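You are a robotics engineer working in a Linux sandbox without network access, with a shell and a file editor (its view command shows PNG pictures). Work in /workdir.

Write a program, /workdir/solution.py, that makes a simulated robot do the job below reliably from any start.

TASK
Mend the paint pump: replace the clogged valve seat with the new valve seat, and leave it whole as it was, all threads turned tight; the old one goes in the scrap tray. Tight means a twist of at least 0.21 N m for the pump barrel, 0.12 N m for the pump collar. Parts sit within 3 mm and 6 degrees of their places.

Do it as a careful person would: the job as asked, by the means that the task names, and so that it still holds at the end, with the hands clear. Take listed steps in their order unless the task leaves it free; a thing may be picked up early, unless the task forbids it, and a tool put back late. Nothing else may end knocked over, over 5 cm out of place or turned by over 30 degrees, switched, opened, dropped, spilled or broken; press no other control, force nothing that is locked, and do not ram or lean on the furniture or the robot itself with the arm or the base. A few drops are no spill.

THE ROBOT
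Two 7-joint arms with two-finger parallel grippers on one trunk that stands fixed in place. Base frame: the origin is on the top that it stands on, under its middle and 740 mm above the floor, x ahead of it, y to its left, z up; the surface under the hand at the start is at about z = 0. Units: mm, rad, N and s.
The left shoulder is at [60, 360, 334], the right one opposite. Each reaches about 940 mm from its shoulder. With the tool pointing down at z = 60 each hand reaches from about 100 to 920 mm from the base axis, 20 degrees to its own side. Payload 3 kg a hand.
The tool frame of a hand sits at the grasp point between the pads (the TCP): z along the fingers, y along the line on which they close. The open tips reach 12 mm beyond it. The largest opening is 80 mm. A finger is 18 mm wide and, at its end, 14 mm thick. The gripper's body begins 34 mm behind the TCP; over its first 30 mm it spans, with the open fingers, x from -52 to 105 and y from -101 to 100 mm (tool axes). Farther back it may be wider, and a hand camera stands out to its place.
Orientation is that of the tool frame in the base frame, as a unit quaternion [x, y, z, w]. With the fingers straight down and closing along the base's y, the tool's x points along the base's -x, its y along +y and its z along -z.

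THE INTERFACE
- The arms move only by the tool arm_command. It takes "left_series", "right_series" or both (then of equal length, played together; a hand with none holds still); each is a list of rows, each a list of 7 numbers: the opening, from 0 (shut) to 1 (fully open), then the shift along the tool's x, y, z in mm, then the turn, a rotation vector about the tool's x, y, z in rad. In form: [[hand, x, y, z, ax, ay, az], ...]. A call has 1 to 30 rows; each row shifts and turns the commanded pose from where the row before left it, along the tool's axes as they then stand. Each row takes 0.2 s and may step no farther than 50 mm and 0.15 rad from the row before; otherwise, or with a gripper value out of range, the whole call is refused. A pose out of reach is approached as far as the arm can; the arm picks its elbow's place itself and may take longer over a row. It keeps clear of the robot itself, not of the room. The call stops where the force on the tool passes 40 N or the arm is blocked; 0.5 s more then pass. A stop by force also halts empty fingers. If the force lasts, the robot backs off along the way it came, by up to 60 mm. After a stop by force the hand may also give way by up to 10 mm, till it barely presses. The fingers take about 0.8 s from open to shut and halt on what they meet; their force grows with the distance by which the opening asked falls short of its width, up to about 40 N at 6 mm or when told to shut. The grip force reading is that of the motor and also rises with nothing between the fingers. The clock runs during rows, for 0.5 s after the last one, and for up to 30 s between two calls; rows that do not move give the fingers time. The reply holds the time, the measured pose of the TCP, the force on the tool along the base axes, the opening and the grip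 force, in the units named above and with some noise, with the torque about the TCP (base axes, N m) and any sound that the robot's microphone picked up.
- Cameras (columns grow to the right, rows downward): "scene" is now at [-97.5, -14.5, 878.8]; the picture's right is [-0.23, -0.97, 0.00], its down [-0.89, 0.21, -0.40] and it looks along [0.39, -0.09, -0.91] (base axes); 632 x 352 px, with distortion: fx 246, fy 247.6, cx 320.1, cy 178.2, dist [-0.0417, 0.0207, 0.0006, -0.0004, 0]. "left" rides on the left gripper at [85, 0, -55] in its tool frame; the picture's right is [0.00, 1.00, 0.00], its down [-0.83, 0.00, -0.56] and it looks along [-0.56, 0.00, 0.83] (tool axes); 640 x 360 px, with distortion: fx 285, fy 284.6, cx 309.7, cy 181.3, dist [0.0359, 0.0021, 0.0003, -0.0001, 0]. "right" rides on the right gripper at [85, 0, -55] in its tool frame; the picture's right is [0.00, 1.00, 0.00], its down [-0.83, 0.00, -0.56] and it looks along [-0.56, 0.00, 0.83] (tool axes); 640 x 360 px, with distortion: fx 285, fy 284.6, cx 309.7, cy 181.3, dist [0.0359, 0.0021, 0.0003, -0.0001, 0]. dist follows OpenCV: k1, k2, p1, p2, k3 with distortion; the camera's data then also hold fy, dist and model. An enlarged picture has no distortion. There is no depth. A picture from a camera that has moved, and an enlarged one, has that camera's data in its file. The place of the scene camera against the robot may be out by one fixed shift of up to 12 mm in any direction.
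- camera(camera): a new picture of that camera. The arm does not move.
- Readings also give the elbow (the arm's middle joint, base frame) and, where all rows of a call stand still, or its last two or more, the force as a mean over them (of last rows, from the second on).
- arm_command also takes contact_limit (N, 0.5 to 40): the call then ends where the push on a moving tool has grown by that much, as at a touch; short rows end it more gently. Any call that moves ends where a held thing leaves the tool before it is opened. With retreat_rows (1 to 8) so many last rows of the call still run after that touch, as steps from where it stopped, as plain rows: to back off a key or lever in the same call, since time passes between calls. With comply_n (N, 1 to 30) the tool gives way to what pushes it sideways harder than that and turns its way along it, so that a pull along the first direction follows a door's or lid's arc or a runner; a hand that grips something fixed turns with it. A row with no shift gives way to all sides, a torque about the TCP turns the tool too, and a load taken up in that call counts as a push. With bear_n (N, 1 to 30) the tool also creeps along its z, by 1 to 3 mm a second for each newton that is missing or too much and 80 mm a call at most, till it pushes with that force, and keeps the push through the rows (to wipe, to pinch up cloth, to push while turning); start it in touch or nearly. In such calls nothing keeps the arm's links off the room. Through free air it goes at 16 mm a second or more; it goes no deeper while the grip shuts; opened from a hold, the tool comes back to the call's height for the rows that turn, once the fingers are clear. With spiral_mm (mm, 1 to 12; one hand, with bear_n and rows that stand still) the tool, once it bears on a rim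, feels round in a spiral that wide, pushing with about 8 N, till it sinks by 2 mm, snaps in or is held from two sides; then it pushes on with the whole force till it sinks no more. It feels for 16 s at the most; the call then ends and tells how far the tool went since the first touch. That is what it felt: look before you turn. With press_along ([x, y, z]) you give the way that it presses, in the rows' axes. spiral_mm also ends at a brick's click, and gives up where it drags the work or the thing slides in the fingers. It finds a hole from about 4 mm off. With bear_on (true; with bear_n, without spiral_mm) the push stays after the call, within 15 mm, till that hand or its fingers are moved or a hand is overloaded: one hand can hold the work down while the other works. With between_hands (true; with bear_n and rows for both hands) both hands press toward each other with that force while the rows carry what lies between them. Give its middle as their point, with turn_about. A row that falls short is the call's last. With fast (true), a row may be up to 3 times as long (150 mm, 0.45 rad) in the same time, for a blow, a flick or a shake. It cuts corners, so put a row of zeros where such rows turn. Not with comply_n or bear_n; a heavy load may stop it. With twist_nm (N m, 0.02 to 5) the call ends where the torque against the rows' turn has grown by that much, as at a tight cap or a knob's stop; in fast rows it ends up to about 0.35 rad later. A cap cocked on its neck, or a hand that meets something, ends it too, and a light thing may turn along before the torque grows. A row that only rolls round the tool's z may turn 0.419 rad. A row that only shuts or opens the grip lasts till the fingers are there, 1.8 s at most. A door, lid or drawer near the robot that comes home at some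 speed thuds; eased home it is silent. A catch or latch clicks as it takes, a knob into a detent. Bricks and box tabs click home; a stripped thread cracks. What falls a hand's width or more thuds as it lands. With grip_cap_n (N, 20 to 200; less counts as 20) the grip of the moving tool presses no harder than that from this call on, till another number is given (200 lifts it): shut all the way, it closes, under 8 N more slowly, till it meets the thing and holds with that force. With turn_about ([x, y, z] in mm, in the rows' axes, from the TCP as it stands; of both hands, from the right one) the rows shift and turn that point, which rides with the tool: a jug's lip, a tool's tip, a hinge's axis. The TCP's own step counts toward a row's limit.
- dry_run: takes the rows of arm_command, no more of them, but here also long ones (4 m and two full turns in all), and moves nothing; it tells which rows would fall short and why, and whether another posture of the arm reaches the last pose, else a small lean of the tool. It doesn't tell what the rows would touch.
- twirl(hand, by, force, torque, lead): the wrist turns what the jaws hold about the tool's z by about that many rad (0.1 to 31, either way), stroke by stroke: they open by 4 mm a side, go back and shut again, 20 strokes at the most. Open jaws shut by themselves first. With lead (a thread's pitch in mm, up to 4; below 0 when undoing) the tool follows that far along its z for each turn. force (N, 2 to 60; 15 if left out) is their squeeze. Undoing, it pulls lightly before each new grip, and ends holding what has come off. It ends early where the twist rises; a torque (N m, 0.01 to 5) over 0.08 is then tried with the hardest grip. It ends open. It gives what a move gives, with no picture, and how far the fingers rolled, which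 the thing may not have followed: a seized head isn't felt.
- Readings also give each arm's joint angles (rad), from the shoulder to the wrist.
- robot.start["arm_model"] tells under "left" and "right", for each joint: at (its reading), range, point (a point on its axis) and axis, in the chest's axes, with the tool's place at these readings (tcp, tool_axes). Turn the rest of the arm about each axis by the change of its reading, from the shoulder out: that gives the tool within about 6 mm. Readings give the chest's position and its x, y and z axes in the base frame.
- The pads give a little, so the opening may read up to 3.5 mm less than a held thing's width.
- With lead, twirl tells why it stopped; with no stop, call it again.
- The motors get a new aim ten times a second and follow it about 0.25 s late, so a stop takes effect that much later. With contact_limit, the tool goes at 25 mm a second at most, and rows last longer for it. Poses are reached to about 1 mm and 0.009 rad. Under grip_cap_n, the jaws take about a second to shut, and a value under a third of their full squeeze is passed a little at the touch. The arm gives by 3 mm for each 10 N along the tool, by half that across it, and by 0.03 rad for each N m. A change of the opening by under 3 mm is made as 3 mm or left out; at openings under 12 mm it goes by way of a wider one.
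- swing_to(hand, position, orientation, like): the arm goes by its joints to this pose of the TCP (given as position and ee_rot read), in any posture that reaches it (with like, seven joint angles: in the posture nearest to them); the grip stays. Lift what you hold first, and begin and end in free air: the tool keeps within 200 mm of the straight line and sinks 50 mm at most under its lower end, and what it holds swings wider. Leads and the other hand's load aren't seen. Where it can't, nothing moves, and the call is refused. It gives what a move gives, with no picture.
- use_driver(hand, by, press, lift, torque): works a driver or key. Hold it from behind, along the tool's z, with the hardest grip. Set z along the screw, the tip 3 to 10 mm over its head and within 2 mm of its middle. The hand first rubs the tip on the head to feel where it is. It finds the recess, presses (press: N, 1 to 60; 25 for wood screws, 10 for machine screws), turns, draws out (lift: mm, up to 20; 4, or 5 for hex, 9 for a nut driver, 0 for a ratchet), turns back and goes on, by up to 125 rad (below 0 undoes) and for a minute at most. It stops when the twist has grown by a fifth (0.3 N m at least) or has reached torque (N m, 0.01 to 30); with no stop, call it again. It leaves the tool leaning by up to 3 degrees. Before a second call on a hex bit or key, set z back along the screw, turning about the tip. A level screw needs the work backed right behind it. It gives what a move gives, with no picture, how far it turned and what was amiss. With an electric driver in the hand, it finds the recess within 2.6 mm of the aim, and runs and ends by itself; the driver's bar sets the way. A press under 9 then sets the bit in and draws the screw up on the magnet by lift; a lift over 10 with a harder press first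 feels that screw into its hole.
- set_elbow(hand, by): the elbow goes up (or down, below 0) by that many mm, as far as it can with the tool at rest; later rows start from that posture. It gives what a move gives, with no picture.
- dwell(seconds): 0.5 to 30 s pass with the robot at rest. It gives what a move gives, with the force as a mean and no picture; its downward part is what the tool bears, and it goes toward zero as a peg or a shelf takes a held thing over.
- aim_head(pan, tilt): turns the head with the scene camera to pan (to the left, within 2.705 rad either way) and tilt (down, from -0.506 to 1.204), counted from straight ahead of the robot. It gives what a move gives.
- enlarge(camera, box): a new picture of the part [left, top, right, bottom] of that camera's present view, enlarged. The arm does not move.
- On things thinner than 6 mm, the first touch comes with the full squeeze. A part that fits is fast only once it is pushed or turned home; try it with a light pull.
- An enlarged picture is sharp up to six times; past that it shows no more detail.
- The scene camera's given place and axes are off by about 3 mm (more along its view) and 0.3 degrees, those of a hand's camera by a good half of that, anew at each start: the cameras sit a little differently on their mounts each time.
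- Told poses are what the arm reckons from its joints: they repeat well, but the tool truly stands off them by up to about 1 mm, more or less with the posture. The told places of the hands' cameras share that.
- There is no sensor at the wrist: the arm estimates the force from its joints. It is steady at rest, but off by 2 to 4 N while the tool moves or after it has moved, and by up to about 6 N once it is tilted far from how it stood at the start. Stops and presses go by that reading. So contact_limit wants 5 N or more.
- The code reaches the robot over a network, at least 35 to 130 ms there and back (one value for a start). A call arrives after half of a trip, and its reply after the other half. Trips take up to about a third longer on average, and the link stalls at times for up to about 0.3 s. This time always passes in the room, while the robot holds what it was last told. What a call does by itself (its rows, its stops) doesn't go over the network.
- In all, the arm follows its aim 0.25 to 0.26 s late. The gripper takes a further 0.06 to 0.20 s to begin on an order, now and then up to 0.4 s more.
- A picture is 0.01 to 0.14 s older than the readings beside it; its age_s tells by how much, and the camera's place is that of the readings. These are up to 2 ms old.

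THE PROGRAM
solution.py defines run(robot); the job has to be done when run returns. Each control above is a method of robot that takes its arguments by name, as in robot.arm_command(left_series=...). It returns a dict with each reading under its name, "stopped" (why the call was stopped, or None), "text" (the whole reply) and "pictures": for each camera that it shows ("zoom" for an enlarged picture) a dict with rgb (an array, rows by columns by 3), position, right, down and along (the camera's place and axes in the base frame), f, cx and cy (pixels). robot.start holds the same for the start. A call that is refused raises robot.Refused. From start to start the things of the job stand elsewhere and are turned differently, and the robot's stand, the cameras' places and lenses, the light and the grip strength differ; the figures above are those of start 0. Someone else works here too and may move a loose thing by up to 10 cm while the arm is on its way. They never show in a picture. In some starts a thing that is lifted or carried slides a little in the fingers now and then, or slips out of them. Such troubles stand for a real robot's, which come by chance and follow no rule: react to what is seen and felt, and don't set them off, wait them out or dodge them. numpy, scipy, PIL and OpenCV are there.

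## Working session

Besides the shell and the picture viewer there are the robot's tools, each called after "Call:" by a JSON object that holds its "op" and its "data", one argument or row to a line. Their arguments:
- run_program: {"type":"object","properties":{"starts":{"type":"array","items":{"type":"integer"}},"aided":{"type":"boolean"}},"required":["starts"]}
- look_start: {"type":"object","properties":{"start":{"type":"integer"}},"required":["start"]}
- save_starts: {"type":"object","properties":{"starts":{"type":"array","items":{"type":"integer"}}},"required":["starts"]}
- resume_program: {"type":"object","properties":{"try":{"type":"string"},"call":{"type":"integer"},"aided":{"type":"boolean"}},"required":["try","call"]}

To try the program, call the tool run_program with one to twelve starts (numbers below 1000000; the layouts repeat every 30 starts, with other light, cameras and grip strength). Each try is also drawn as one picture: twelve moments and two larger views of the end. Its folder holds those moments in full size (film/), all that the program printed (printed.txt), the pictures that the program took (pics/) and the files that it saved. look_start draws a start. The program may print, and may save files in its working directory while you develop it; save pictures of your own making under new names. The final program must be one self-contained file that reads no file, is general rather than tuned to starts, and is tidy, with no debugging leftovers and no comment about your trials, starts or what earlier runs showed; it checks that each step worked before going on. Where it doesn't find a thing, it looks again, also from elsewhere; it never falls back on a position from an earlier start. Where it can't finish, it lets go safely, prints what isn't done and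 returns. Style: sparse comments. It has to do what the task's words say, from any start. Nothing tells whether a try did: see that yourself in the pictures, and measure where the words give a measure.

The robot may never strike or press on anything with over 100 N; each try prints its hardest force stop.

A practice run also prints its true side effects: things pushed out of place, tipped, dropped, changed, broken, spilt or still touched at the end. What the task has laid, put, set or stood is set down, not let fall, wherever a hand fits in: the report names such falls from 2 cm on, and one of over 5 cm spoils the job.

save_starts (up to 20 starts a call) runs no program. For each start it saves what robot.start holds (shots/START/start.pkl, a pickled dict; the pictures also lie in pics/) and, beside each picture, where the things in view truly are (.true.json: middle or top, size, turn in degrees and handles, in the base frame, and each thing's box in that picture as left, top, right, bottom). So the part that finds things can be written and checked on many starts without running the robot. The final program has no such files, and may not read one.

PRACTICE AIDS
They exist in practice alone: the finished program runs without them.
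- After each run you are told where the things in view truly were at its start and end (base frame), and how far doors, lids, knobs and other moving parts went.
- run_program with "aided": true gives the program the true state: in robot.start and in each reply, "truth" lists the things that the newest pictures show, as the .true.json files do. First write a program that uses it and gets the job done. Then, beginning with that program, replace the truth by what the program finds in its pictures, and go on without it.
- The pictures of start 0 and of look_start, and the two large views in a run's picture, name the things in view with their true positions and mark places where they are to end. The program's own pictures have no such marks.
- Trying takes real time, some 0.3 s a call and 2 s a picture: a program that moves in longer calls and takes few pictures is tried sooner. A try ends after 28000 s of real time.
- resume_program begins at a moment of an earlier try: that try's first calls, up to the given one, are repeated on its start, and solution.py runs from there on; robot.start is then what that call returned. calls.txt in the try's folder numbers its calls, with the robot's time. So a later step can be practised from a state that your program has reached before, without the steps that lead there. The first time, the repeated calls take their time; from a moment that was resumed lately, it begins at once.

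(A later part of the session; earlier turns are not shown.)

```bash
cd /workdir && cat dev/p5_find.py
```

```text
def climb(score, x, steps, rounds=4):
    """Coordinate search with halving steps."""
    x, best = np.array(x, float), score(x)
    for k in range(rounds):
        for move in np.tile(np.kron(np.diag(steps), [[1], [-1]]), (2, 1)) / 2 ** k:
            while (value := score(x + move)) > best:
                x, best = x + move, value
    return x, best


def grid(*ranges):
    return np.stack(np.meshgrid(*(np.arange(*r) for r in ranges)), -1).reshape(-1, len(ranges))


def find_tub(view):
    """A dark lid with something lighter in its middle, on a light table."""
    light = cv2.GaussianBlur(view.rgb.mean(2), (0, 0), 1.0)
    spots = np.c_[grid((100, 680, 5), (-480, 480, 5)), np.zeros(116 * 192)]
    dark = (light < 0.58 * np.median(view.sample(light, spots))) * (1 - view.mask(RED))
    rim = np.array([toward(a) for a in np.arange(20) * TAU / 20])
    inside, outside = (view.sample(dark, spots[:, None] + rim * r + UP * LID).mean(1) for r in (66, 92))
    paint = cv2.dilate(view.mask(TEAL), np.ones((5, 5)))
    paint = view.sample(paint, spots[:, None] + np.vstack([rim * 30, rim * 45, rim * 60]) + UP * LID).max(1)
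    score = inside - outside + 0.3 * paint
    return spots[score.argmax()] if score.max() > 0.7 else None


def leaflet_slabs(origin, heading):
    axes = turn(UP * heading)
    return [Slab([(-4, 8), (-212, 212), (0, 308)], origin, axes @ turn([0, 0.53, 0])),
            Slab([(0, 200), (-212, 212), (0, 12)], origin, axes),
            Slab([(100, 200), (-212, 212), (0, 190)], origin, axes)]


def find_leaflet(view):
    """The middle of the leaning sheet's lower edge and the way it faces away from the robot."""
    corners = np.array([(0, -210, 0), (0, 210, 0), (155, 210, 264), (155, -210, 264)], float)
    ways = np.roll(corners, -1, 0) - corners
    along = np.repeat(ways, 16, 0)
    edge = np.repeat(corners, 16, 0) + along * np.tile(np.linspace(0.04, 0.96, 16), 4)[:, None]
    inside = corners[0] + grid((0.06, 1, 0.11), (0.06, 1, 0.147)) @ ways[:2]
    blue = view.rgb[..., 2] / (view.rgb.sum(2) + 10)
    white = cv2.GaussianBlur(blue * (view.rgb.mean(2) > 0.6 * np.median(view.rgb)), (0, 0), 2)
    table = np.median(view.sample(white, disc(200, 20) + [300, 0, 0]))
    white = np.clip((white - table) / 0.02, 0, 1) * np.clip(view.rgb.mean(2) / np.percentile(view.rgb, 75), 0, 1) ** 2

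    def scores(origins, heading, blur):
        axes, origins = turn(UP * heading), origins[:, None]
        pixels = view.project(edge @ axes.T + origins)
        d = view.project((edge + 0.01 * along) @ axes.T + origins) - pixels
        normals = d[..., ::-1] * [1, -1] / np.linalg.norm(d, axis=-1, keepdims=True)
        return view.agreement(pixels, normals, blur).mean(1) + view.sample(white, inside @ axes.T + origins).mean(1)

    spots = grid((200, 680, 8), (-450, 450, 8), (0, 1))
    tries = [(s.max(), [*spots[s.argmax(), :2], heading])
             for heading in np.arange(-0.6, 0.61, 0.05) for s in [scores(spots, heading, 3)]]
    x, score = max((climb(lambda x: scores(at_height(x, 0)[None], x[2], 1.4)[0], x, [4, 4, 0.02])
                    for _, x in sorted(tries)[-4:]), key=lambda t: t[1])
    return (at_height(x, 0), x[2]) if score > 0.7 else None


def tray_slab(origin, heading, extents=((-65, 65), (-50, 50), (0, 28))):
    return Slab(extents, at_height(origin, 0), turn(UP * heading))


def find_tray(view):
    red = view.mask(RED)
    spots = grid((40, 700, 4), (-520, 520, 4), (0, 1))
    near = view.sample(cv2.blur(red, (15, 15)), spots + UP * 20)
    if near.max() < 0.8:
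        return None
    spots = spots[near > 0.5]
    middle = np.median(spots, 0)
    spots = disc(140, 2.5) + middle
    spots = spots[view.sees(spots + UP * 14)]
    vote = view.sample(red, spots) - 0.5

    def score(x):
        return vote @ tray_slab(x, x[2]).hides(spots, view.eye)

    first = max(([*middle[:2], heading] for heading in np.arange(0, np.pi, 0.15)), key=score)
    x, best = climb(score, first, [6, 6, 0.1])
    return (at_height(x, 0), x[2]) if best > 350 else None


def nozzle_heading(views, head):
    headings = np.arange(0, TAU, 0.01)
    points = head.at(19) + np.array([toward(a) for a in headings])[:, None] * np.arange(26, 47, 2.0)[:, None]
    votes = 0
    for view in views:
        open_to_view = ~head.hides(points.reshape(-1, 3), view.eye).reshape(points.shape[:2])
        votes += (view.sample(view.mask(TEAL), points) * open_to_view).mean(1) / len(views)
    best = (votes > 0.8 * votes.max()) & (np.abs(wrap(headings - headings[votes.argmax()])) < 0.35)
    return float(np.angle(np.exp(1j * headings[best]).sum())) if votes.max() > 0.4 else None
```

```bash
cd /workdir && sed -n 1,340p dev/p6_job.py
```

```text
SIDEWAYS = np.radians(65)
UNDER_COLLAR = 67.0
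SIDES = np.arange(24) * TAU / 24
BOUNDS = [Body(POST, [0, 0, 0]), Slab([(-900, 2000), (-2000, 2000), (-100, 0)]),
          Slab([(790, 2000), (-2000, 2000), (0, 2000)])]


class Part:
    """A part of the pump. `level` is the height of its foot there, `band` the stretch to hold it by."""

    def __init__(self, name, solid, level, band, width, tilts, colour=None):
        self.name, self.solid, self.level, self.band = name, solid, level, band
        self.width, self.tilts, self.colour = width, np.radians(tilts), colour
        self.waist, self.body, self.fitted = np.mean(band), None, True


def side_grip(foot, side, back=0.0):
    """The pose that takes the barrel just under its collar, or stands `back` from there."""
    p = foot + UP * UNDER_COLLAR - 3 * tool_down(side, SIDEWAYS)[:, 2] + back * toward(side)
    return pose_at(p, side, SIDEWAYS)


def top_grip(part, side, tilt, ground):
    """The pose that has most of the part's band on the pads, the finger tips neither below it nor on the ground."""
    axes, body = tool_down(side, tilt), part.body
    places = body.at(part.waist) - grid((-9, 9.1, 0.5), (0, 1), (0, 12, 0.25)) @ axes.T
    tips = places[:, None] + np.array([(9, 0, 12), (-9, 0, 12), (10, 0, -34), (-10, 0, -34)]) @ axes.T
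    free = (tips[..., 2] > ground + 1.5).all(1) & ((tips - body.foot) @ body.axes[:, 2] > part.band[0]).all(1)
    band = (np.array([body.at(h) for h in np.linspace(*part.band, 9)]) - places[:, None]) @ axes
    inside = np.minimum(np.maximum(9 - np.abs(band[..., 0]), 0), np.maximum(12 - band[..., 2], 0)).mean(1)
    inside = free * (inside - 0.01 * np.abs(band[:, 4, 0]))
    return pose_at(places[inside.argmax()], side, tilt) if inside.max() > 1.6 else None


def in_hand(body, p, axes):
    return Body(body.solid, (body.foot - p) @ axes, axes.T @ body.axes)


def in_room(held, p, axes):
    return Body(held.solid, p + axes @ held.foot, axes @ held.axes)


def upright_tilt(held):
    """The tool's tilt at which a held body stands upright."""
    return float(np.arctan2(held.axes[0, 2], -held.axes[2, 2]))


def carry_pose(held, foot, side, lean_by=0.0):
    tilt = upright_tilt(held) + lean_by
    return pose_at(foot - tool_down(side, tilt) @ held.foot, side, tilt)


class Job:
    def __init__(self, robot):
        self.robot = robot
        self.arms = [Arm(robot, name) for name in ('left', 'right')]
        self.scene, self.scene_mount = None, np.zeros(6)
        self.tub, self.tray, self.leaflet, self.nozzle = None, None, [], None
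        self.old = Part('old seat', SEAT, 136, (12.3, 19), 18, (0, 58, 90, 112, 180), BROWN)
        self.new = Part('new seat', SEAT, 136, (12.3, 19), 18, (0, 58, 90, 112, 180), YELLOW)
        self.poppet = Part('poppet', POPPET, 150, (7.3, 16), 15, (0, 90, 180))
        self.cage = Part('cage', CAGE, 147, (13.8, 25.5), 25, (0, 90, 180), BLUE)
        self.spring = Part('spring', SPRING, 174, (12, 29), 20, (0, 90))
        self.barrel = Part('barrel', BARREL, BOSS, (56, 78), 38, (0, 90))
        self.head = Part('head', HEAD, 256, (5, 23), 30, (0,), TEAL)
        self.parts = [self.old, self.new, self.poppet, self.cage, self.spring, self.barrel, self.head]
        self.new.fitted = False
        self.held = None

    # ---- the workplace

    def set_tub(self, foot):
        shift = foot - self.tub.foot if self.tub else None
        self.tub = Body(TUB, foot)
        for part in self.parts:
            if part.fitted and part.body is None:
                part.body = Body(part.solid, foot + UP * part.level)
            elif part.body and part.body.foot[2] > LID - 5 and norm((part.body.foot - foot + shift)[:2]) < 80:
                part.body = part.body.moved(shift)

    def things(self, *but):
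        things = [Body(BASE, arm.base) for arm in self.arms] + self.leaflet
        things += [part.body for part in self.parts if part.body and part not in but]
        if self.tub and self.tub not in but:
            things += [self.tub, Body(POT, self.tub.foot)]
        if self.tray:
            things += [tray_slab(*self.tray, (x, y, (0, 28))) for x, y in (
                ((-65, 65), (47, 50)), ((-65, 65), (-50, -47)), ((62, 65), (-50, 50)), ((-65, -62), (-50, 50)))]
        if self.head.body and self.head not in but and self.nozzle is not None:
            things.append(Slab([(0, 60), (-5, 5), (6, 24)], self.head.body.foot, turn(UP * self.nozzle)))
        return things

    def obstacles(self, arm, *but):
        return self.things(*but) + BOUNDS + [a.links(a.joints, True) for a in self.arms if a is not arm]

    def withdraw(self, *arms):
        for arm in arms:
            if norm(arm.p - arm.rest[:3]) > 20:
                arm.travel(arm.rest, self.obstacles(arm))

    def travel(self, arm, pose):
        self.withdraw(*(a for a in self.arms if a is not arm))
        arm.travel(pose, self.obstacles(arm))

    def look(self, arm, point, radius):
        """A picture by an arm's camera, or by the scene camera if there is no arm."""
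        if arm:
            view = arm.look(point, radius)
        else:
            view = enlarged(self.robot, 'scene', self.scene, point, radius, self.scene_mount)
        view.blockers += self.things()
        return view

    def overview(self):
        return self.look(None, np.array([330.0, 0, 0]), 480)

    def survey(self):
        self.withdraw(*self.arms)
        for pan, tilt in ((0, 1.1), (0.5, 1.0), (-0.5, 1.0), (0, 0.8)):
            self.robot.aim_head(pan=pan, tilt=tilt)
            self.scene = View(self.robot.camera(camera='scene')['pictures']['scene'])
            LOG.tag = 'wide'  # debug
            foot = find_tub(self.overview())
            if foot is not None:
                break
        else:
            raise Failed('the tub is not in sight')
        whole = TUB.carrying(BARREL, BOSS).carrying(HEAD, self.head.level)
        close = self.look(None, foot + UP * 150, 110)
        seen, _ = place(close, Body(whole, foot), 20)
        self.set_tub(seen.foot)
        views = [view for arm in self.arms for view in self.calibrate(arm, whole)]
        self.withdraw(*self.arms)
        shift = np.r_[(self.tub.foot - seen.foot) @ close.told_axes, 0, 0, 0]
        self.scene_mount = shift + fit(lambda x: [(close.remount(shift + x), Body(whole, self.tub.foot))],
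                                       [4, 4, 8, 0.003, 0.003, 0.003], (3, 2, 1.5, 1, 1))
        self.nozzle = self.first_nozzle = nozzle_heading(views, self.head.body)
        LOG('scene mount', self.scene_mount, 'nozzle', self.nozzle)  # debug
        self.find_furniture()

    def calibrate(self, arm, whole):
        """Fit the camera's seat on its mount to pictures of the pump from all round."""
        middle = bearing(self.tub.foot - arm.base) - np.sign(arm.lines[0][2]) * arm.limits[6].mean()
        views = []
        for k, turned in enumerate((-2.3, -0.8, 0.8, 2.3)):
            side = middle + turned
            back, height, tilt = ((0, 325, 0), (-40, 370, 0), (0, 325, 0.5), (0, 325, 0))[k]
            pose = pose_at(self.tub.foot + back * toward(side) + UP * height, side, tilt)
            if arm.route(pose, self.obstacles(arm)):
                self.travel(arm, pose)
                LOG.tag = 'cal'  # debug
                views.append(arm.look(self.tub.at(200), 85))
        if len(views) < 2:
            raise Failed(f'the {arm.name} hand cannot look at the pump')
        pump = Body(whole, np.mean([place(view, Body(whole, self.tub.foot), 25)[0].foot for view in views], 0))
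        x = fit(lambda x: [(view.remount(x[:6]), pump.moved([*x[6:], 0])) for view in views],
                [2, 2, 3, 0.004, 0.004, 0.004, 3, 3], (4, 3, 2, 1.2, 0.8, 0.5, 0.5))
        arm.mount, pump = x[:6], pump.moved([*x[6:], 0])
        LOG('cal', arm.name, x[:3], 1000 * x[3:6], pump.foot, [round(v.remount(arm.mount).match(pump)[0], 2) for v in views])  # debug
        if np.median([view.remount(arm.mount).match(pump) for view in views]) < 0.45:
            raise Failed('the pump does not look as it should')
        self.set_tub(pump.foot)
        arm.centre_fingers()
        return views

    def find_furniture(self):
        LOG.tag = 'wide'  # debug
        view = self.overview()
        leaflet = find_leaflet(view)
        self.leaflet = leaflet_slabs(*leaflet) if leaflet else []
        self.tray = None
        self.tray = find_tray(self.overview())
        LOG('leaflet', leaflet, 'tray', self.tray)  # debug
        if self.tray is None:
            raise Failed('the scrap tray is not in sight')

    def sight_tub(self, view, radius=5):
        tub, score = place(view, self.tub, radius)
        LOG('   tub', tub.foot[:2], round(score, 2), LOG.truth('paint tub'))  # debug
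        if score < 0.4:
            raise Failed('the tub is not where it was')
        self.set_tub(tub.foot)

    # ---- finding parts

    def ground(self, point):
        if norm((point - self.tub.foot)[:2]) < 79 and point[2] > 60:
            return LID
        return 4.0 if tray_slab(*self.tray).gap(at_height(point, 10)[None])[0] < 0 else 0.0

    def likeness(self, view, part, body):
        score = view.match(body)[0]
        if part.colour:
            inner = body.moved([0, 0, 0]).skin()
            inner = inner + 0.25 * (body.at(part.solid.height / 2) - inner)
            score *= np.clip(view.sample(view.mask(part.colour), inner).mean() / 0.6, 0, 1)
        return score

    def identify(self, view, part, point, radius):
        """The part's best resting pose near a point, and its score."""
        ground, tries = self.ground(point), []
        shifts = disc(radius, max(1.0, radius / 10))
        for tilt in part.tilts:
            for heading in SIDES if np.sin(tilt) > 0.1 else [0.0]:
                scores = view.match(resting(part.solid, point, ground, tilt, heading), shifts, 1.0)
                tries.append((scores.max(), tilt, heading, point + shifts[scores.argmax()]))
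        tries.sort(key=lambda t: -t[0])
        found = []
        for k, (_, tilt, heading, middle) in enumerate(tries):
            if k < 4 or np.sin(tilt) < 0.1:
                def body(x):
                    return resting(part.solid, middle + [*x[:2], 0], ground, tilt, heading + x[2])
                best = body(fit(lambda x: [(view, body(x))], [1.5, 1.5, 0.15], (1.5, 1.0, 0.7, 0.45, 0.35)))
                found.append((best, self.likeness(view, part, best)))
        LOG('   identify', part.name, [(round(np.degrees(lean(b.axes))), round(s, 2)) for b, s in found])  # debug
        return max(found, key=lambda t: t[1])

    def lookouts(self, near):
        self.withdraw(*self.arms)
        yield None, self.overview()
        for angle in np.arange(6) * TAU / 6:
            point = at_height(near + 130 * toward(angle), 0)
            poses = [(arm, pose_at(point + UP * 330, side, 0.45)) for arm in self.arms for side in SIDES[::3]]
            poses.sort(key=lambda t: norm(point - t[0].base) + 100 * abs(wrap(t[1][3] - angle)))
            for arm, pose in poses:
                if arm.room([pose], arm.hull(80), self.obstacles(arm)) > 20:
                    self.travel(arm, pose)
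                    yield arm, self.look(arm, point, 400)
                    break

    def search(self, part, near):
        part.body, part.fitted = None, False
        for arm, view in self.lookouts(near):
            _, _, stats, centres = cv2.connectedComponentsWithStats(view.mask(part.colour).astype(np.uint8))
            spots = []
            for area, pixel in zip(stats[1:, 4], centres[1:]):
                point = view.on_level(pixel, LID + 10)
                if norm((point - self.tub.foot)[:2]) > 79:
                    point = view.on_level(pixel, 10)
                if 60 < area / view.scale(point) ** 2 < 1500 and 0 < point[0] < 760 and abs(point[1]) < 600:
                    spots.append(point)
            for point in sorted(spots, key=lambda p: norm((p - near)[:2]))[:8]:
                if view.sees(point[None] + UP * 8)[0]:
                    LOG.tag = 'search ' + part.name  # debug
                    body, score = self.identify(self.look(arm, point, 40), part, point, 10)
                    if score > 0.4:
                        part.body = body
                        LOG('found', part.name, body.foot, LOG.truth('valve seat'))  # debug
                        return
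        raise Failed(f'the {part.name} is not to be found')

    # ---- small parts

    def riders(self, part):
        spring = self.spring.body
        on_cage = part is self.cage and spring and part.body and norm(spring.foot - part.body.at(27)) < 5
        return [self.spring] if on_cage else []

    def clearance(self, arm, part, poses, obstacles):
        """Room for the hand; the finger tips may come closer to things than the rest of it."""
        hull = arm.hull(part.width + 14)
        tips = hull[:, 2] > -14
        points = hull[tips] @ tool_down(*poses[-1][3:]).T + poses[-1][:3]
        if min(o.gap(points).min() for o in obstacles) < 0.3:
            return -1.0
        return min(arm.room(poses, hull[~tips], obstacles) - 4, 12)

    def hidden(self, arm, pose, body, things):
        eye = pose[:3] + tool_down(*pose[3:]) @ arm.lens.eye
        return np.any([thing.hides(body.skin(), eye) for thing in things], 0).mean()

    def puts(self, arm, part, held, spots):
        """Ways to bring a held part to one of the spots (merit, place on the ground, tilt)."""
        obstacles = self.obstacles(arm, part, *self.riders(part))
        for merit, point, tilt in spots:
            for side in SIDES:
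                body = resting(part.solid, point, point[2], abs(tilt), side + np.pi * (tilt < 0))
                pose = carry_pose(held, body.foot, side, tilt)
                room = self.clearance(arm, part, [shifted(pose, UP * 45), pose], obstacles)
                if room > 0:
                    yield room + merit - abs(wrap(side - arm.pose[3])), body.foot, side, tilt

    def grasps(self, part, spots):
        """The best way to take a part that also lets it be put at one of the spots."""
        body, riders, options = part.body, self.riders(part), []
        heading, ground = bearing(body.axes[:, 2]), self.ground(body.at(part.waist))
        level = np.sin(lean(body.axes)) < 0.1
        for tilt in (0.0,) if riders else (0, 0.15, -0.15, 0.3, -0.3, 0.45, -0.45, -0.53, 0.6, 0.72, 0.82):
            if options and max(o[0] for o in options) > 10 - 12 * abs(tilt):
                break
            for arm in self.arms:
                obstacles, can_put = self.obstacles(arm, part, *riders), None
                for side in SIDES if level else (heading, heading + np.pi):
                    pose = top_grip(part, side, tilt, ground)
                    if pose is None:
                        continue
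                    hover = shifted(pose, UP * (part.solid.height + 22 * len(riders) + 22))
                    room = self.clearance(arm, part, [hover, pose], obstacles)
                    if room > 0 and (can_put is None or not level):
                        held = in_hand(body, pose[:3], tool_down(side, tilt))
                        can_put = any(merit > 1 for merit, *_ in self.puts(arm, part, held, spots))
                    if room > 0 and can_put:
                        turning = abs(wrap(side - arm.pose[3])) if norm(arm.p - arm.rest[:3]) > 20 else 3
                        hidden = self.hidden(arm, hover, body, self.things(part, *riders, self.tub))
                        options.append((room - 12 * abs(tilt) - turning - 12 * hidden * (not part.fitted), arm, pose, hover))
        return max(options, key=lambda o: o[0])[1:] if options else None

    def take(self, part, spots):
        for attempt in range(6):
            way = self.grasps(part, spots)
            if way is None:
                raise Failed(f'the {part.name} cannot be reached')
            arm, pose, hover = way
            LOG('PLAN', part.name[:3], arm.name[0], np.degrees(pose[3:]).round())  # debug
            arm.open(part.width + 14)
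            self.travel(arm, hover)
            LOG.tag = 'take ' + part.name  # debug
            expected, riders = part.body, self.riders(part)
            view = self.look(arm, expected.at(8), 42)
            if part.fitted:
                self.sight_tub(view)
            body, _ = place(view, part.body, 2 if part.fitted else 12)
            LOG('take', part.name, body.foot, round(_, 2), round(self.likeness(view, part, body), 2))  # debug
            if self.likeness(view, part, body) < 0.3:
                self.search(part, expected.foot)
                continue
            for p in (*riders, part):
                p.body = p.body.moved(body.foot - part.body.foot)
            if norm(body.foot - expected.foot) > 5:
                continue
            pose, hover = (shifted(p, body.foot - expected.foot) for p in (pose, hover))
            arm.go(hover, shifted(pose, UP * 8), step=15)
            arm.go(pose, step=4)
            arm.settle(pose)
            if abs(arm.shut() - part.width) < 3:
                LOG.tag = 'gripped ' + part.name  # debug
                body, _ = place(self.look(arm, body.at(10), 30), body, 2.5)
                LOG('   gripped', (body.foot - part.body.foot) @ arm.axes, round(_, 2))  # debug
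                for p in (*riders, part):
                    p.body = p.body.moved(body.foot - part.body.foot)
```

```bash
cd /workdir && sed -n 340,660p dev/p6_job.py; cat dev/x2.py
```

```text
                    p.body = p.body.moved(body.foot - part.body.foot)
                self.lift(arm, part, riders, hover[2] - pose[2])
                return arm
            arm.open(part.width + 14)
            arm.go(hover)
        raise Failed(f'the {part.name} cannot be gripped')

    def lift(self, arm, part, riders, height):
        self.held, self.carried = in_hand(part.body, arm.p, arm.axes), [part, *riders]
        arm.load = np.vstack([in_hand(p.body, arm.p, arm.axes).skin() for p in self.carried])
        arm.held_width = arm.width
        for p in self.carried:
            p.body, p.fitted = None, False
        arm.nudge(UP * 12)
        arm.nudge(UP * (height - 12), 12)

    def sight_held(self, arm, part, view):
        """Find whether the part has slid or swung in the fingers."""
        known = in_room(self.held, arm.p, arm.axes)
        view.blockers += [Body(p.solid, known.at(p.level - part.level), known.axes) for p in self.carried[1:]]
        across, ahead = arm.axes[:, 1], np.cross(arm.axes[:, 1], UP)
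        shifts = grid((-1.5, 1.6, 0.5), (part.band[0] - part.band[1] - 2, 1, 0.5)) @ [ahead, UP]
        tries = []
        for tilt in np.arange(-0.3, 0.31, 0.06):
            body = known.moved([0, 0, 0], across * tilt, part.waist)
            scores = view.match(body, shifts, 0.4) - 0.03 * np.abs(shifts @ ahead) - 0.2 * abs(tilt)
            tries.append((scores.max(), body.moved(shifts[scores.argmax()])))
        found = [(view.match(known)[0] + 0.12, known)]
        for bonus, first in ((0.05, known), (0, max(tries, key=lambda t: t[0])[1])):
            def body(x):
                return first.moved(x[:3] @ [ahead, UP, across], across * x[3], part.waist)
            best = body(fit(lambda x: [(view, body(x))], [0.2, 1.5, 0.2, 0.03], (1.0, 0.7, 0.5, 0.35, 0.3)))
            found.append((view.match(best)[0] + bonus, best))
        score, best = max(found, key=lambda t: t[0])
        LOG('   held', part.name, (best.foot - known.foot) @ np.c_[ahead, across, UP], 'tilt', round(np.degrees(upright_tilt(in_hand(best, arm.p, arm.axes)) - upright_tilt(self.held)), 1), np.array([f[0] for f in found]))  # debug
        self.held = in_hand(best, arm.p, arm.axes)
        view.blockers.append(best)

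    def lower(self, arm, level, force=6):
        """Go straight down to a touch; how far above the level the held part's foot ends."""
        arm.nudge(UP * (level - 3 - in_room(self.held, arm.p, arm.axes).foot[2]), 1.5, contact_limit=force)
        return in_room(self.held, arm.p, arm.axes).foot[2] - level

    def release(self, arm, part, body):
        part.body, self.held = body, None
        for rider in self.carried[1:]:
            rider.body = Body(rider.solid, body.at(rider.level - part.level))
        arm.open(part.width + 14)
        arm.nudge(UP * (part.solid.height + 22 * len(self.carried)), 10)

    def carry(self, arm, part, spots, height):
        """Bring the held part over the best of the spots; gives its place, the hand's side and the tilt."""
        options = list(self.puts(arm, part, self.held, spots))
        if not options:
            raise Failed(f'there is no room to set the {part.name} down')
        foot, side, tilt = max(options, key=lambda o: o[0])[1:]
        self.travel(arm, carry_pose(self.held, foot + UP * height, side, tilt))
        LOG.tag = 'carried ' + part.name  # debug
        self.sight_held(arm, part, self.look(arm, in_room(self.held, arm.p, arm.axes).at(8), 34))
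        return foot, side, tilt

    def set_down(self, part, spots):
        arm = self.take(part, spots)
        foot, side, tilt = self.carry(arm, part, spots, 40)
        arm.go(carry_pose(self.held, foot + UP * 5, side, tilt), step=8)
        short = self.lower(arm, foot[2], 5)
        LOG('set down', part.name, round(short, 1))  # debug
        body = in_room(self.held, arm.p, arm.axes)
        self.release(arm, part, body.moved(-UP * short) if tilt else Body(part.solid, at_height(body.foot, foot[2])))

    def lid_spots(self):
        others = [p.body.foot for p in self.parts if p.body and not p.fitted]
        spots = [self.tub.at(LID) + 54 * toward(angle) for angle in SIDES[::3]]
        return [(0.05 * min([90, *(norm(s - o) for o in others)]), s, 0.0) for s in spots
                if all(norm(s - o) > 45 for o in others)]

    def insert(self, part):
        entry = max([NECK] + [p.level + p.solid.height for p in self.parts if p.fitted])
        arm = self.take(part, [(0, self.tub.at(part.level), 0.0)])
        _, side, _ = self.carry(arm, part, [(0, self.tub.at(part.level), 0.0)], entry - part.level + 28)
        for aside in (0, 0, 1, -1, 2, -2):
            arm.go(carry_pose(self.held, self.tub.at(entry + 4), side), step=8)
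            LOG.tag = 'over ' + part.name  # debug
            view = self.look(arm, self.tub.at((entry + 150) / 2), 42)
            self.sight_held(arm, part, view)
            self.sight_tub(view)
            aim = self.tub.at(entry + 2) + 0.7 * aside * toward(side)
            arm.settle(carry_pose(self.held, aim, side), 0.35, self.held.foot)
            short = self.lower(arm, part.level, 7)
            LOG('insert', part.name, round(short, 1), in_room(self.held, arm.p, arm.axes).foot - self.tub.foot)  # debug
            if short < 1.8:
                break
            arm.nudge(UP * (entry + 8 - part.level - short), 3)
        else:
            raise Failed(f'the {part.name} does not go into its place')
        self.release(arm, part, Body(part.solid, self.tub.at(part.level)))
        for p in self.carried:
            p.fitted = True
        LOG.tag = 'after ' + part.name; v = self.look(arm, part.body.at(5), 42); self.sight_tub(v); b, s = place(v, part.body, 3); LOG('   after', b.foot - part.body.foot, s)  # debug

    # ---- the barrel

    def plan_strokes(self):
        """The arm, and the widest arc round the pump that its hand can sweep."""
        options, foot, step = [], self.tub.at(BOSS), np.radians(10)
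        for arm in self.arms:
            hull, obstacles = arm.hull(58), self.obstacles(arm, *(p for p in self.parts if p.fitted))
            for last in np.arange(36) * step:
                ways = [side_grip(foot + UP * up, last, back) for up, back in ((90, 0), (90, 75), (0, 75), (0, 0))]
                if abs(wrap(last - self.nozzle)) < np.radians(72) or arm.room(ways, hull, obstacles, 0.2) < 14:
                    continue
                joints, count = arm.solve(ways[-1]), 0
                while count < 15:
                    pose = side_grip(foot, last - step * (count + 1))
                    joints = arm.solve(pose, joints, 0.25)
                    if joints is None or arm.gap(pose, joints, hull, obstacles) < 14:
                        break
                    count += 1
                options.append((count - 0.004 * norm(ways[-1][:3] + 200 * toward(last) - arm.base), arm, last - step * count, last))
        LOG('strokes', sorted([(round(o[0], 1), o[1].name[0], round(np.degrees(o[2])), round(np.degrees(o[3]))) for o in options])[::-1][:30:3])  # debug
        self.wrench, self.first, self.last = max(options, key=lambda o: o[0], default=[0] * 4)[1:]
        if self.last - self.first < 0.5:
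            raise Failed('there is no room to turn the barrel')

    def sight_barrel(self, arm):
        """How far the barrel stands above its seat."""
        LOG.tag = 'barrel'  # debug
        view = self.look(arm, self.tub.at(185), 75)
        self.sight_tub(view, 12)
        home = Body(BARREL, self.tub.at(BOSS))
        rises = np.arange(-1, 16, 0.5)
        home = home.moved(UP * rises[view.match(home, rises[:, None] * UP, 0.5).argmax()])

        def body(x):
            return home.moved(x[:3], [*x[3:], 0])
        self.barrel.body = body(fit(lambda x: [(view, body(x))], [0.2, 0.2, 2, 0.01, 0.01]))
        LOG('   barrel', self.barrel.body.foot - self.tub.at(BOSS), np.degrees(self.barrel.body.axes[:2, 2]), round(view.match(self.barrel.body)[0], 2), LOG.truth('pump barrel', 'pump head'))  # debug
        return self.barrel.body.foot[2] - BOSS

    def orbit(self, start, end, rise, climb_by=0.0, **options):
        steps = np.linspace(0, 1, int(np.ceil(abs(end - start) / 0.135)) + 1)[1:]
        return self.wrench.move(*(side_grip(self.tub.at(BOSS + rise + k * climb_by), start + k * (end - start))
                                  for k in steps), **options)

    def grip_barrel(self, pose):
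        arm = self.wrench
        arm.settle(pose, 0.6)
        if abs(arm.shut() - self.barrel.width) > 3:
            raise Failed('the barrel is not between the fingers')

    def approach_barrel(self):
        arm = self.wrench
        self.travel(arm, side_grip(self.tub.at(BOSS), self.last, 75))
        arm.open(58)
        return self.sight_barrel(arm)

    def unscrew(self):
        arm, span = self.wrench, self.last - self.first
        lead = PITCH * span / TAU
        rise = self.approach_barrel()
        for _ in range(6):
            rise = np.clip(rise - 0.5, 0, 10)
            arm.go(side_grip(self.tub.at(BOSS + rise), self.last), step=15)
            for stroke in range(int(np.ceil(max(9 - rise, 1) / lead))):
                if stroke:
                    arm.open(58)
                self.orbit(self.last, self.first, rise)
                self.grip_barrel(side_grip(self.tub.at(BOSS + rise), self.first))
                self.orbit(self.first, self.last, rise - 0.5, lead)
            if rise > 7 and self.comes_free(arm):
                return
            arm.open(58)
            arm.go(side_grip(self.tub.at(BOSS), self.last, 75), step=15)
            rise = self.sight_barrel(arm)
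        raise Failed('the barrel does not come off')

    def comes_free(self, arm):
        pose, force = arm.pose, arm.force[2]
        arm.move(shifted(pose, UP * 3.5), step=1.2)
        free = arm.p[2] - pose[2] > 2.2 and arm.force[2] - force > -6.5
        LOG('pull', arm.p[2] - pose[2], arm.force[2] - force, free)  # debug
        if not free:
            arm.command([np.r_[-3.5 * UP @ arm.axes, 0, 0, 0]])
        return free

    def parking(self, arm):
        """A bare patch of table where the barrel can stand, and the side to hold it from."""
        obstacles, hull = self.obstacles(arm, *(p for p in self.parts if p.fitted)), arm.hull(58)
        spots = grid((140, 640, 30), (-420, 481, 30), (0, 1)).astype(float)
        spots = spots[np.min([t.gap(spots + UP * 15) for t in self.things() + BOUNDS[:1]], 0) > 85]
        wanted = np.array([self.new.body.foot, self.tray[0]])
        crowding = np.maximum(260 - np.linalg.norm(spots[:, None] - wanted, axis=2).min(1), 0)
        colour = np.median(self.bare.sample(self.bare.rgb, disc(200, 15) + self.tub.foot), 0)
        for foot in spots[np.argsort(np.linalg.norm(spots - self.tub.foot, axis=1) + 2 * crowding)]:
            patch = foot + disc(50, 10)
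            tone = np.log((self.bare.sample(self.bare.rgb, patch) + 5) / (colour + 5))
            if np.mean((np.ptp(tone, axis=1) < 0.12) & (np.abs(tone[:, 1]) < 0.3) & self.bare.sees(patch + UP)) < 0.9:
                continue
            for side in self.last + np.radians([0, 20, -20, 40, -40, 60, -60, 90, -90]):
                ways = [side_grip(foot + UP * up, side, back) for up, back in ((150, 0), (0, 0), (0, 75), (150, 75))]
                if arm.room(ways, hull, obstacles, 0.25) > 22:
                    return foot, side
        raise Failed('there is no room to set the barrel down')

    def sight_head(self, arm):
        """Where the head is in the hand that holds the barrel."""
        LOG.tag = 'cap'  # debug
        head = Body(HEAD, in_room(self.held, arm.p, arm.axes).at(98))
        view = arm.look(head.at(28), 40)
        shifts = grid((-12, 12.1, 0.8), (-16, 12, 0.8)) @ [toward(arm.pose[3]), UP]
        head = head.moved(shifts[view.match(head, shifts, 0.8).argmax()])
        head = head.moved(fit(lambda x: [(view, head.moved(x))], [2, 2, 2]))
        LOG('   cap', (head.foot - in_room(self.held, arm.p, arm.axes).at(98)) @ turn(UP * arm.pose[3]), round(view.match(head)[0], 2), LOG.truth('pump barrel', 'pump head'))  # debug
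        return in_hand(head, arm.p, arm.axes)

    def take_off_barrel(self):
        self.plan_strokes()
        arm = self.wrench
        self.bare = self.overview()
        self.spot = foot, side = self.parking(arm)
        LOG('parking', foot, np.degrees(side))  # debug
        self.unscrew()
        self.barrel.body = Body(BARREL, self.tub.foot + UP * (arm.p[2] - UNDER_COLLAR - 1.5))
        self.head.body = Body(HEAD, self.barrel.body.at(98))
        self.lift(arm, self.barrel, [self.head], 220 - self.barrel.body.foot[2])
        self.sight_head(arm)
        self.travel(arm, side_grip(foot + UP * 40, side))
        self.sight_head(arm)
        arm.go(side_grip(foot + UP * 16, side), step=8)
        arm.move(side_grip(foot - UP * 8, side), step=1.5, contact_limit=6)
        self.sight_head(arm)
        self.held = None
        arm.open(58)
        self.barrel.body, self.head.body = Body(BARREL, foot), Body(HEAD, foot + UP * 98)
        self.nozzle += side - self.last
        arm.go(shifted(arm.pose, 75 * toward(side)), step=15)
        self.sight_parked(arm)

    def sight_parked(self, arm):
        LOG.tag = 'parked'  # debug
        view = arm.look(self.barrel.body.at(70), 75)
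        body, score = place(view, Body(BARREL.carrying(HEAD, 98), self.barrel.body.foot), 12)
        LOG('   parked', body.foot, round(score, 2), LOG.truth('pump barrel', 'pump head'))  # debug
        self.barrel.body, self.head.body = Body(BARREL, body.foot), Body(HEAD, body.at(98))
        self.nozzle = nozzle_heading([view], self.head.body) or self.nozzle

    def put_on_barrel(self):
        arm, side = self.wrench, self.spot[1]
        self.travel(arm, side_grip(self.tub.at(BOSS), self.last, 75))
        LOG.tag = 'stack'  # debug
        self.sight_tub(self.look(arm, self.tub.at(150), 60), 12)
        arm.open(58)
        self.travel(arm, side_grip(self.barrel.body.foot, side, 75))
        self.sight_parked(arm)
        pose = side_grip(self.barrel.body.foot, side)
        arm.go(pose, step=15)
        self.grip_barrel(pose)
        self.held = in_hand(self.barrel.body, arm.p, arm.axes)
        self.sight_head(arm)
        self.lift(arm, self.barrel, [self.head], 40)
        self.travel(arm, carry_pose(self.held, self.tub.at(228), self.last))
        self.sight_head(arm)
        pose = carry_pose(self.held, self.tub.at(208), self.last)
        arm.go(pose, step=8)
        arm.settle(pose, 0.4, self.held.foot)
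        for height in (177, 148):
            pose = carry_pose(self.held, self.tub.at(height), self.last)
            if arm.move(pose, step=4, contact_limit=7):
                raise Failed('the barrel caught on the parts inside')
            arm.settle(pose, 0.4, self.held.foot)
        rise = self.lower(arm, BOSS + 8) + 8
        LOG('barrel set on', rise)  # debug
        self.held = None
        for p in (self.barrel, self.head):
            p.body, p.fitted = Body(p.solid, self.tub.at(p.level + (rise if p is self.barrel else 0))), True
        return rise

    def screw(self, rise):
        arm, span = self.wrench, self.last - self.first
        lead = PITCH * span / TAU
        for stroke in range(int(4.5 * TAU / span)):
            self.orbit(self.last, self.first, rise - 1.8, -lead)
            LOG.tag = 'stroke'; v = self.look(None, self.tub.at(150), 100); LOG('stroke', stroke, LOG.truth('pump barrel', 'paint tub', 'pump head'))  # debug
            arm.open(58)
            rise = max(rise - 2 * lead, 0)
            self.orbit(self.first, self.last, rise)
            if stroke % 2:
                arm.go(side_grip(self.tub.at(BOSS), self.last, 75), step=15)
                measured = self.sight_barrel(arm)
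                if measured < 0.3:
                    return
                arm.go(side_grip(self.tub.at(BOSS + rise), self.last), step=15)
            self.grip_barrel(side_grip(self.tub.at(BOSS + rise), self.last))

    def run(self):
        self.survey()
        self.search(self.new, self.tub.foot)
        self.take_off_barrel()
        for part in (self.cage, self.poppet):
            self.set_down(part, self.lid_spots())
        self.set_down(self.old, [(0, at_height(self.tray[0], 4), 0.0)])
        for part in (self.new, self.poppet, self.cage):
            self.insert(part)
        self.screw(self.put_on_barrel())
        self.withdraw(*self.arms)


def run(robot):
    job = Job(robot)
    try:
        job.run()
    except (Failed, Dropped, robot.Refused) as trouble:
        print('Not done:', repr(trouble))
def run(robot):
    job=Job(robot); L,a=job.arms
    job.survey()
    goal=pose_at([88.3,-6,95],np.pi,-0.53)
    a.open(32)
    job.travel(a,goal)
    for z in (70,55,45,38,32,27):
        st=a.move(pose_at([88.3,-6,z],np.pi,-0.53),step=3,contact_limit=10); a.pause()
        LOG(' z',z,a.p,a.force,a.torque,a.joints)
        if st: break
    LOG.tag='side'; job.look(None,a.p+[60,0,70],150); a.look(a.p,200)
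    T=np.array([150,0,70.]); opts=[]
    for az in np.radians([20,40,60,75,90]):
      for r in (280,340,400):
        for z in (60,120,180,240):
          for sd in np.radians([-40,-20,0,20,40]):
            for tl in (0.5,0.8,1.1):
              for sg in (0,1):
                pose=pose_at(T+r*toward(az)+UP*z,az+sd+np.pi*sg,tl*(1-2*sg)*(1-0.3*sg)); A=tool_down(*pose[3:]); c=(T-pose[:3])@A; px=L.lens.project(c)
                if (c-L.lens.eye)@L.lens.axes[:,2]>100 and L.lens.shows(px,70): opts.append((z-100*az+.3*r,pose))
    for _,pose in sorted(opts,key=lambda o:o[0]):
        if L.room([pose],L.hull(80),job.obstacles(L))>25 and L.route(pose,job.obstacles(L)):
            L.travel(pose,job.obstacles(L)); L.look(T,130); L.look(T+UP*100,400); break
    a.nudge(UP*40)
```

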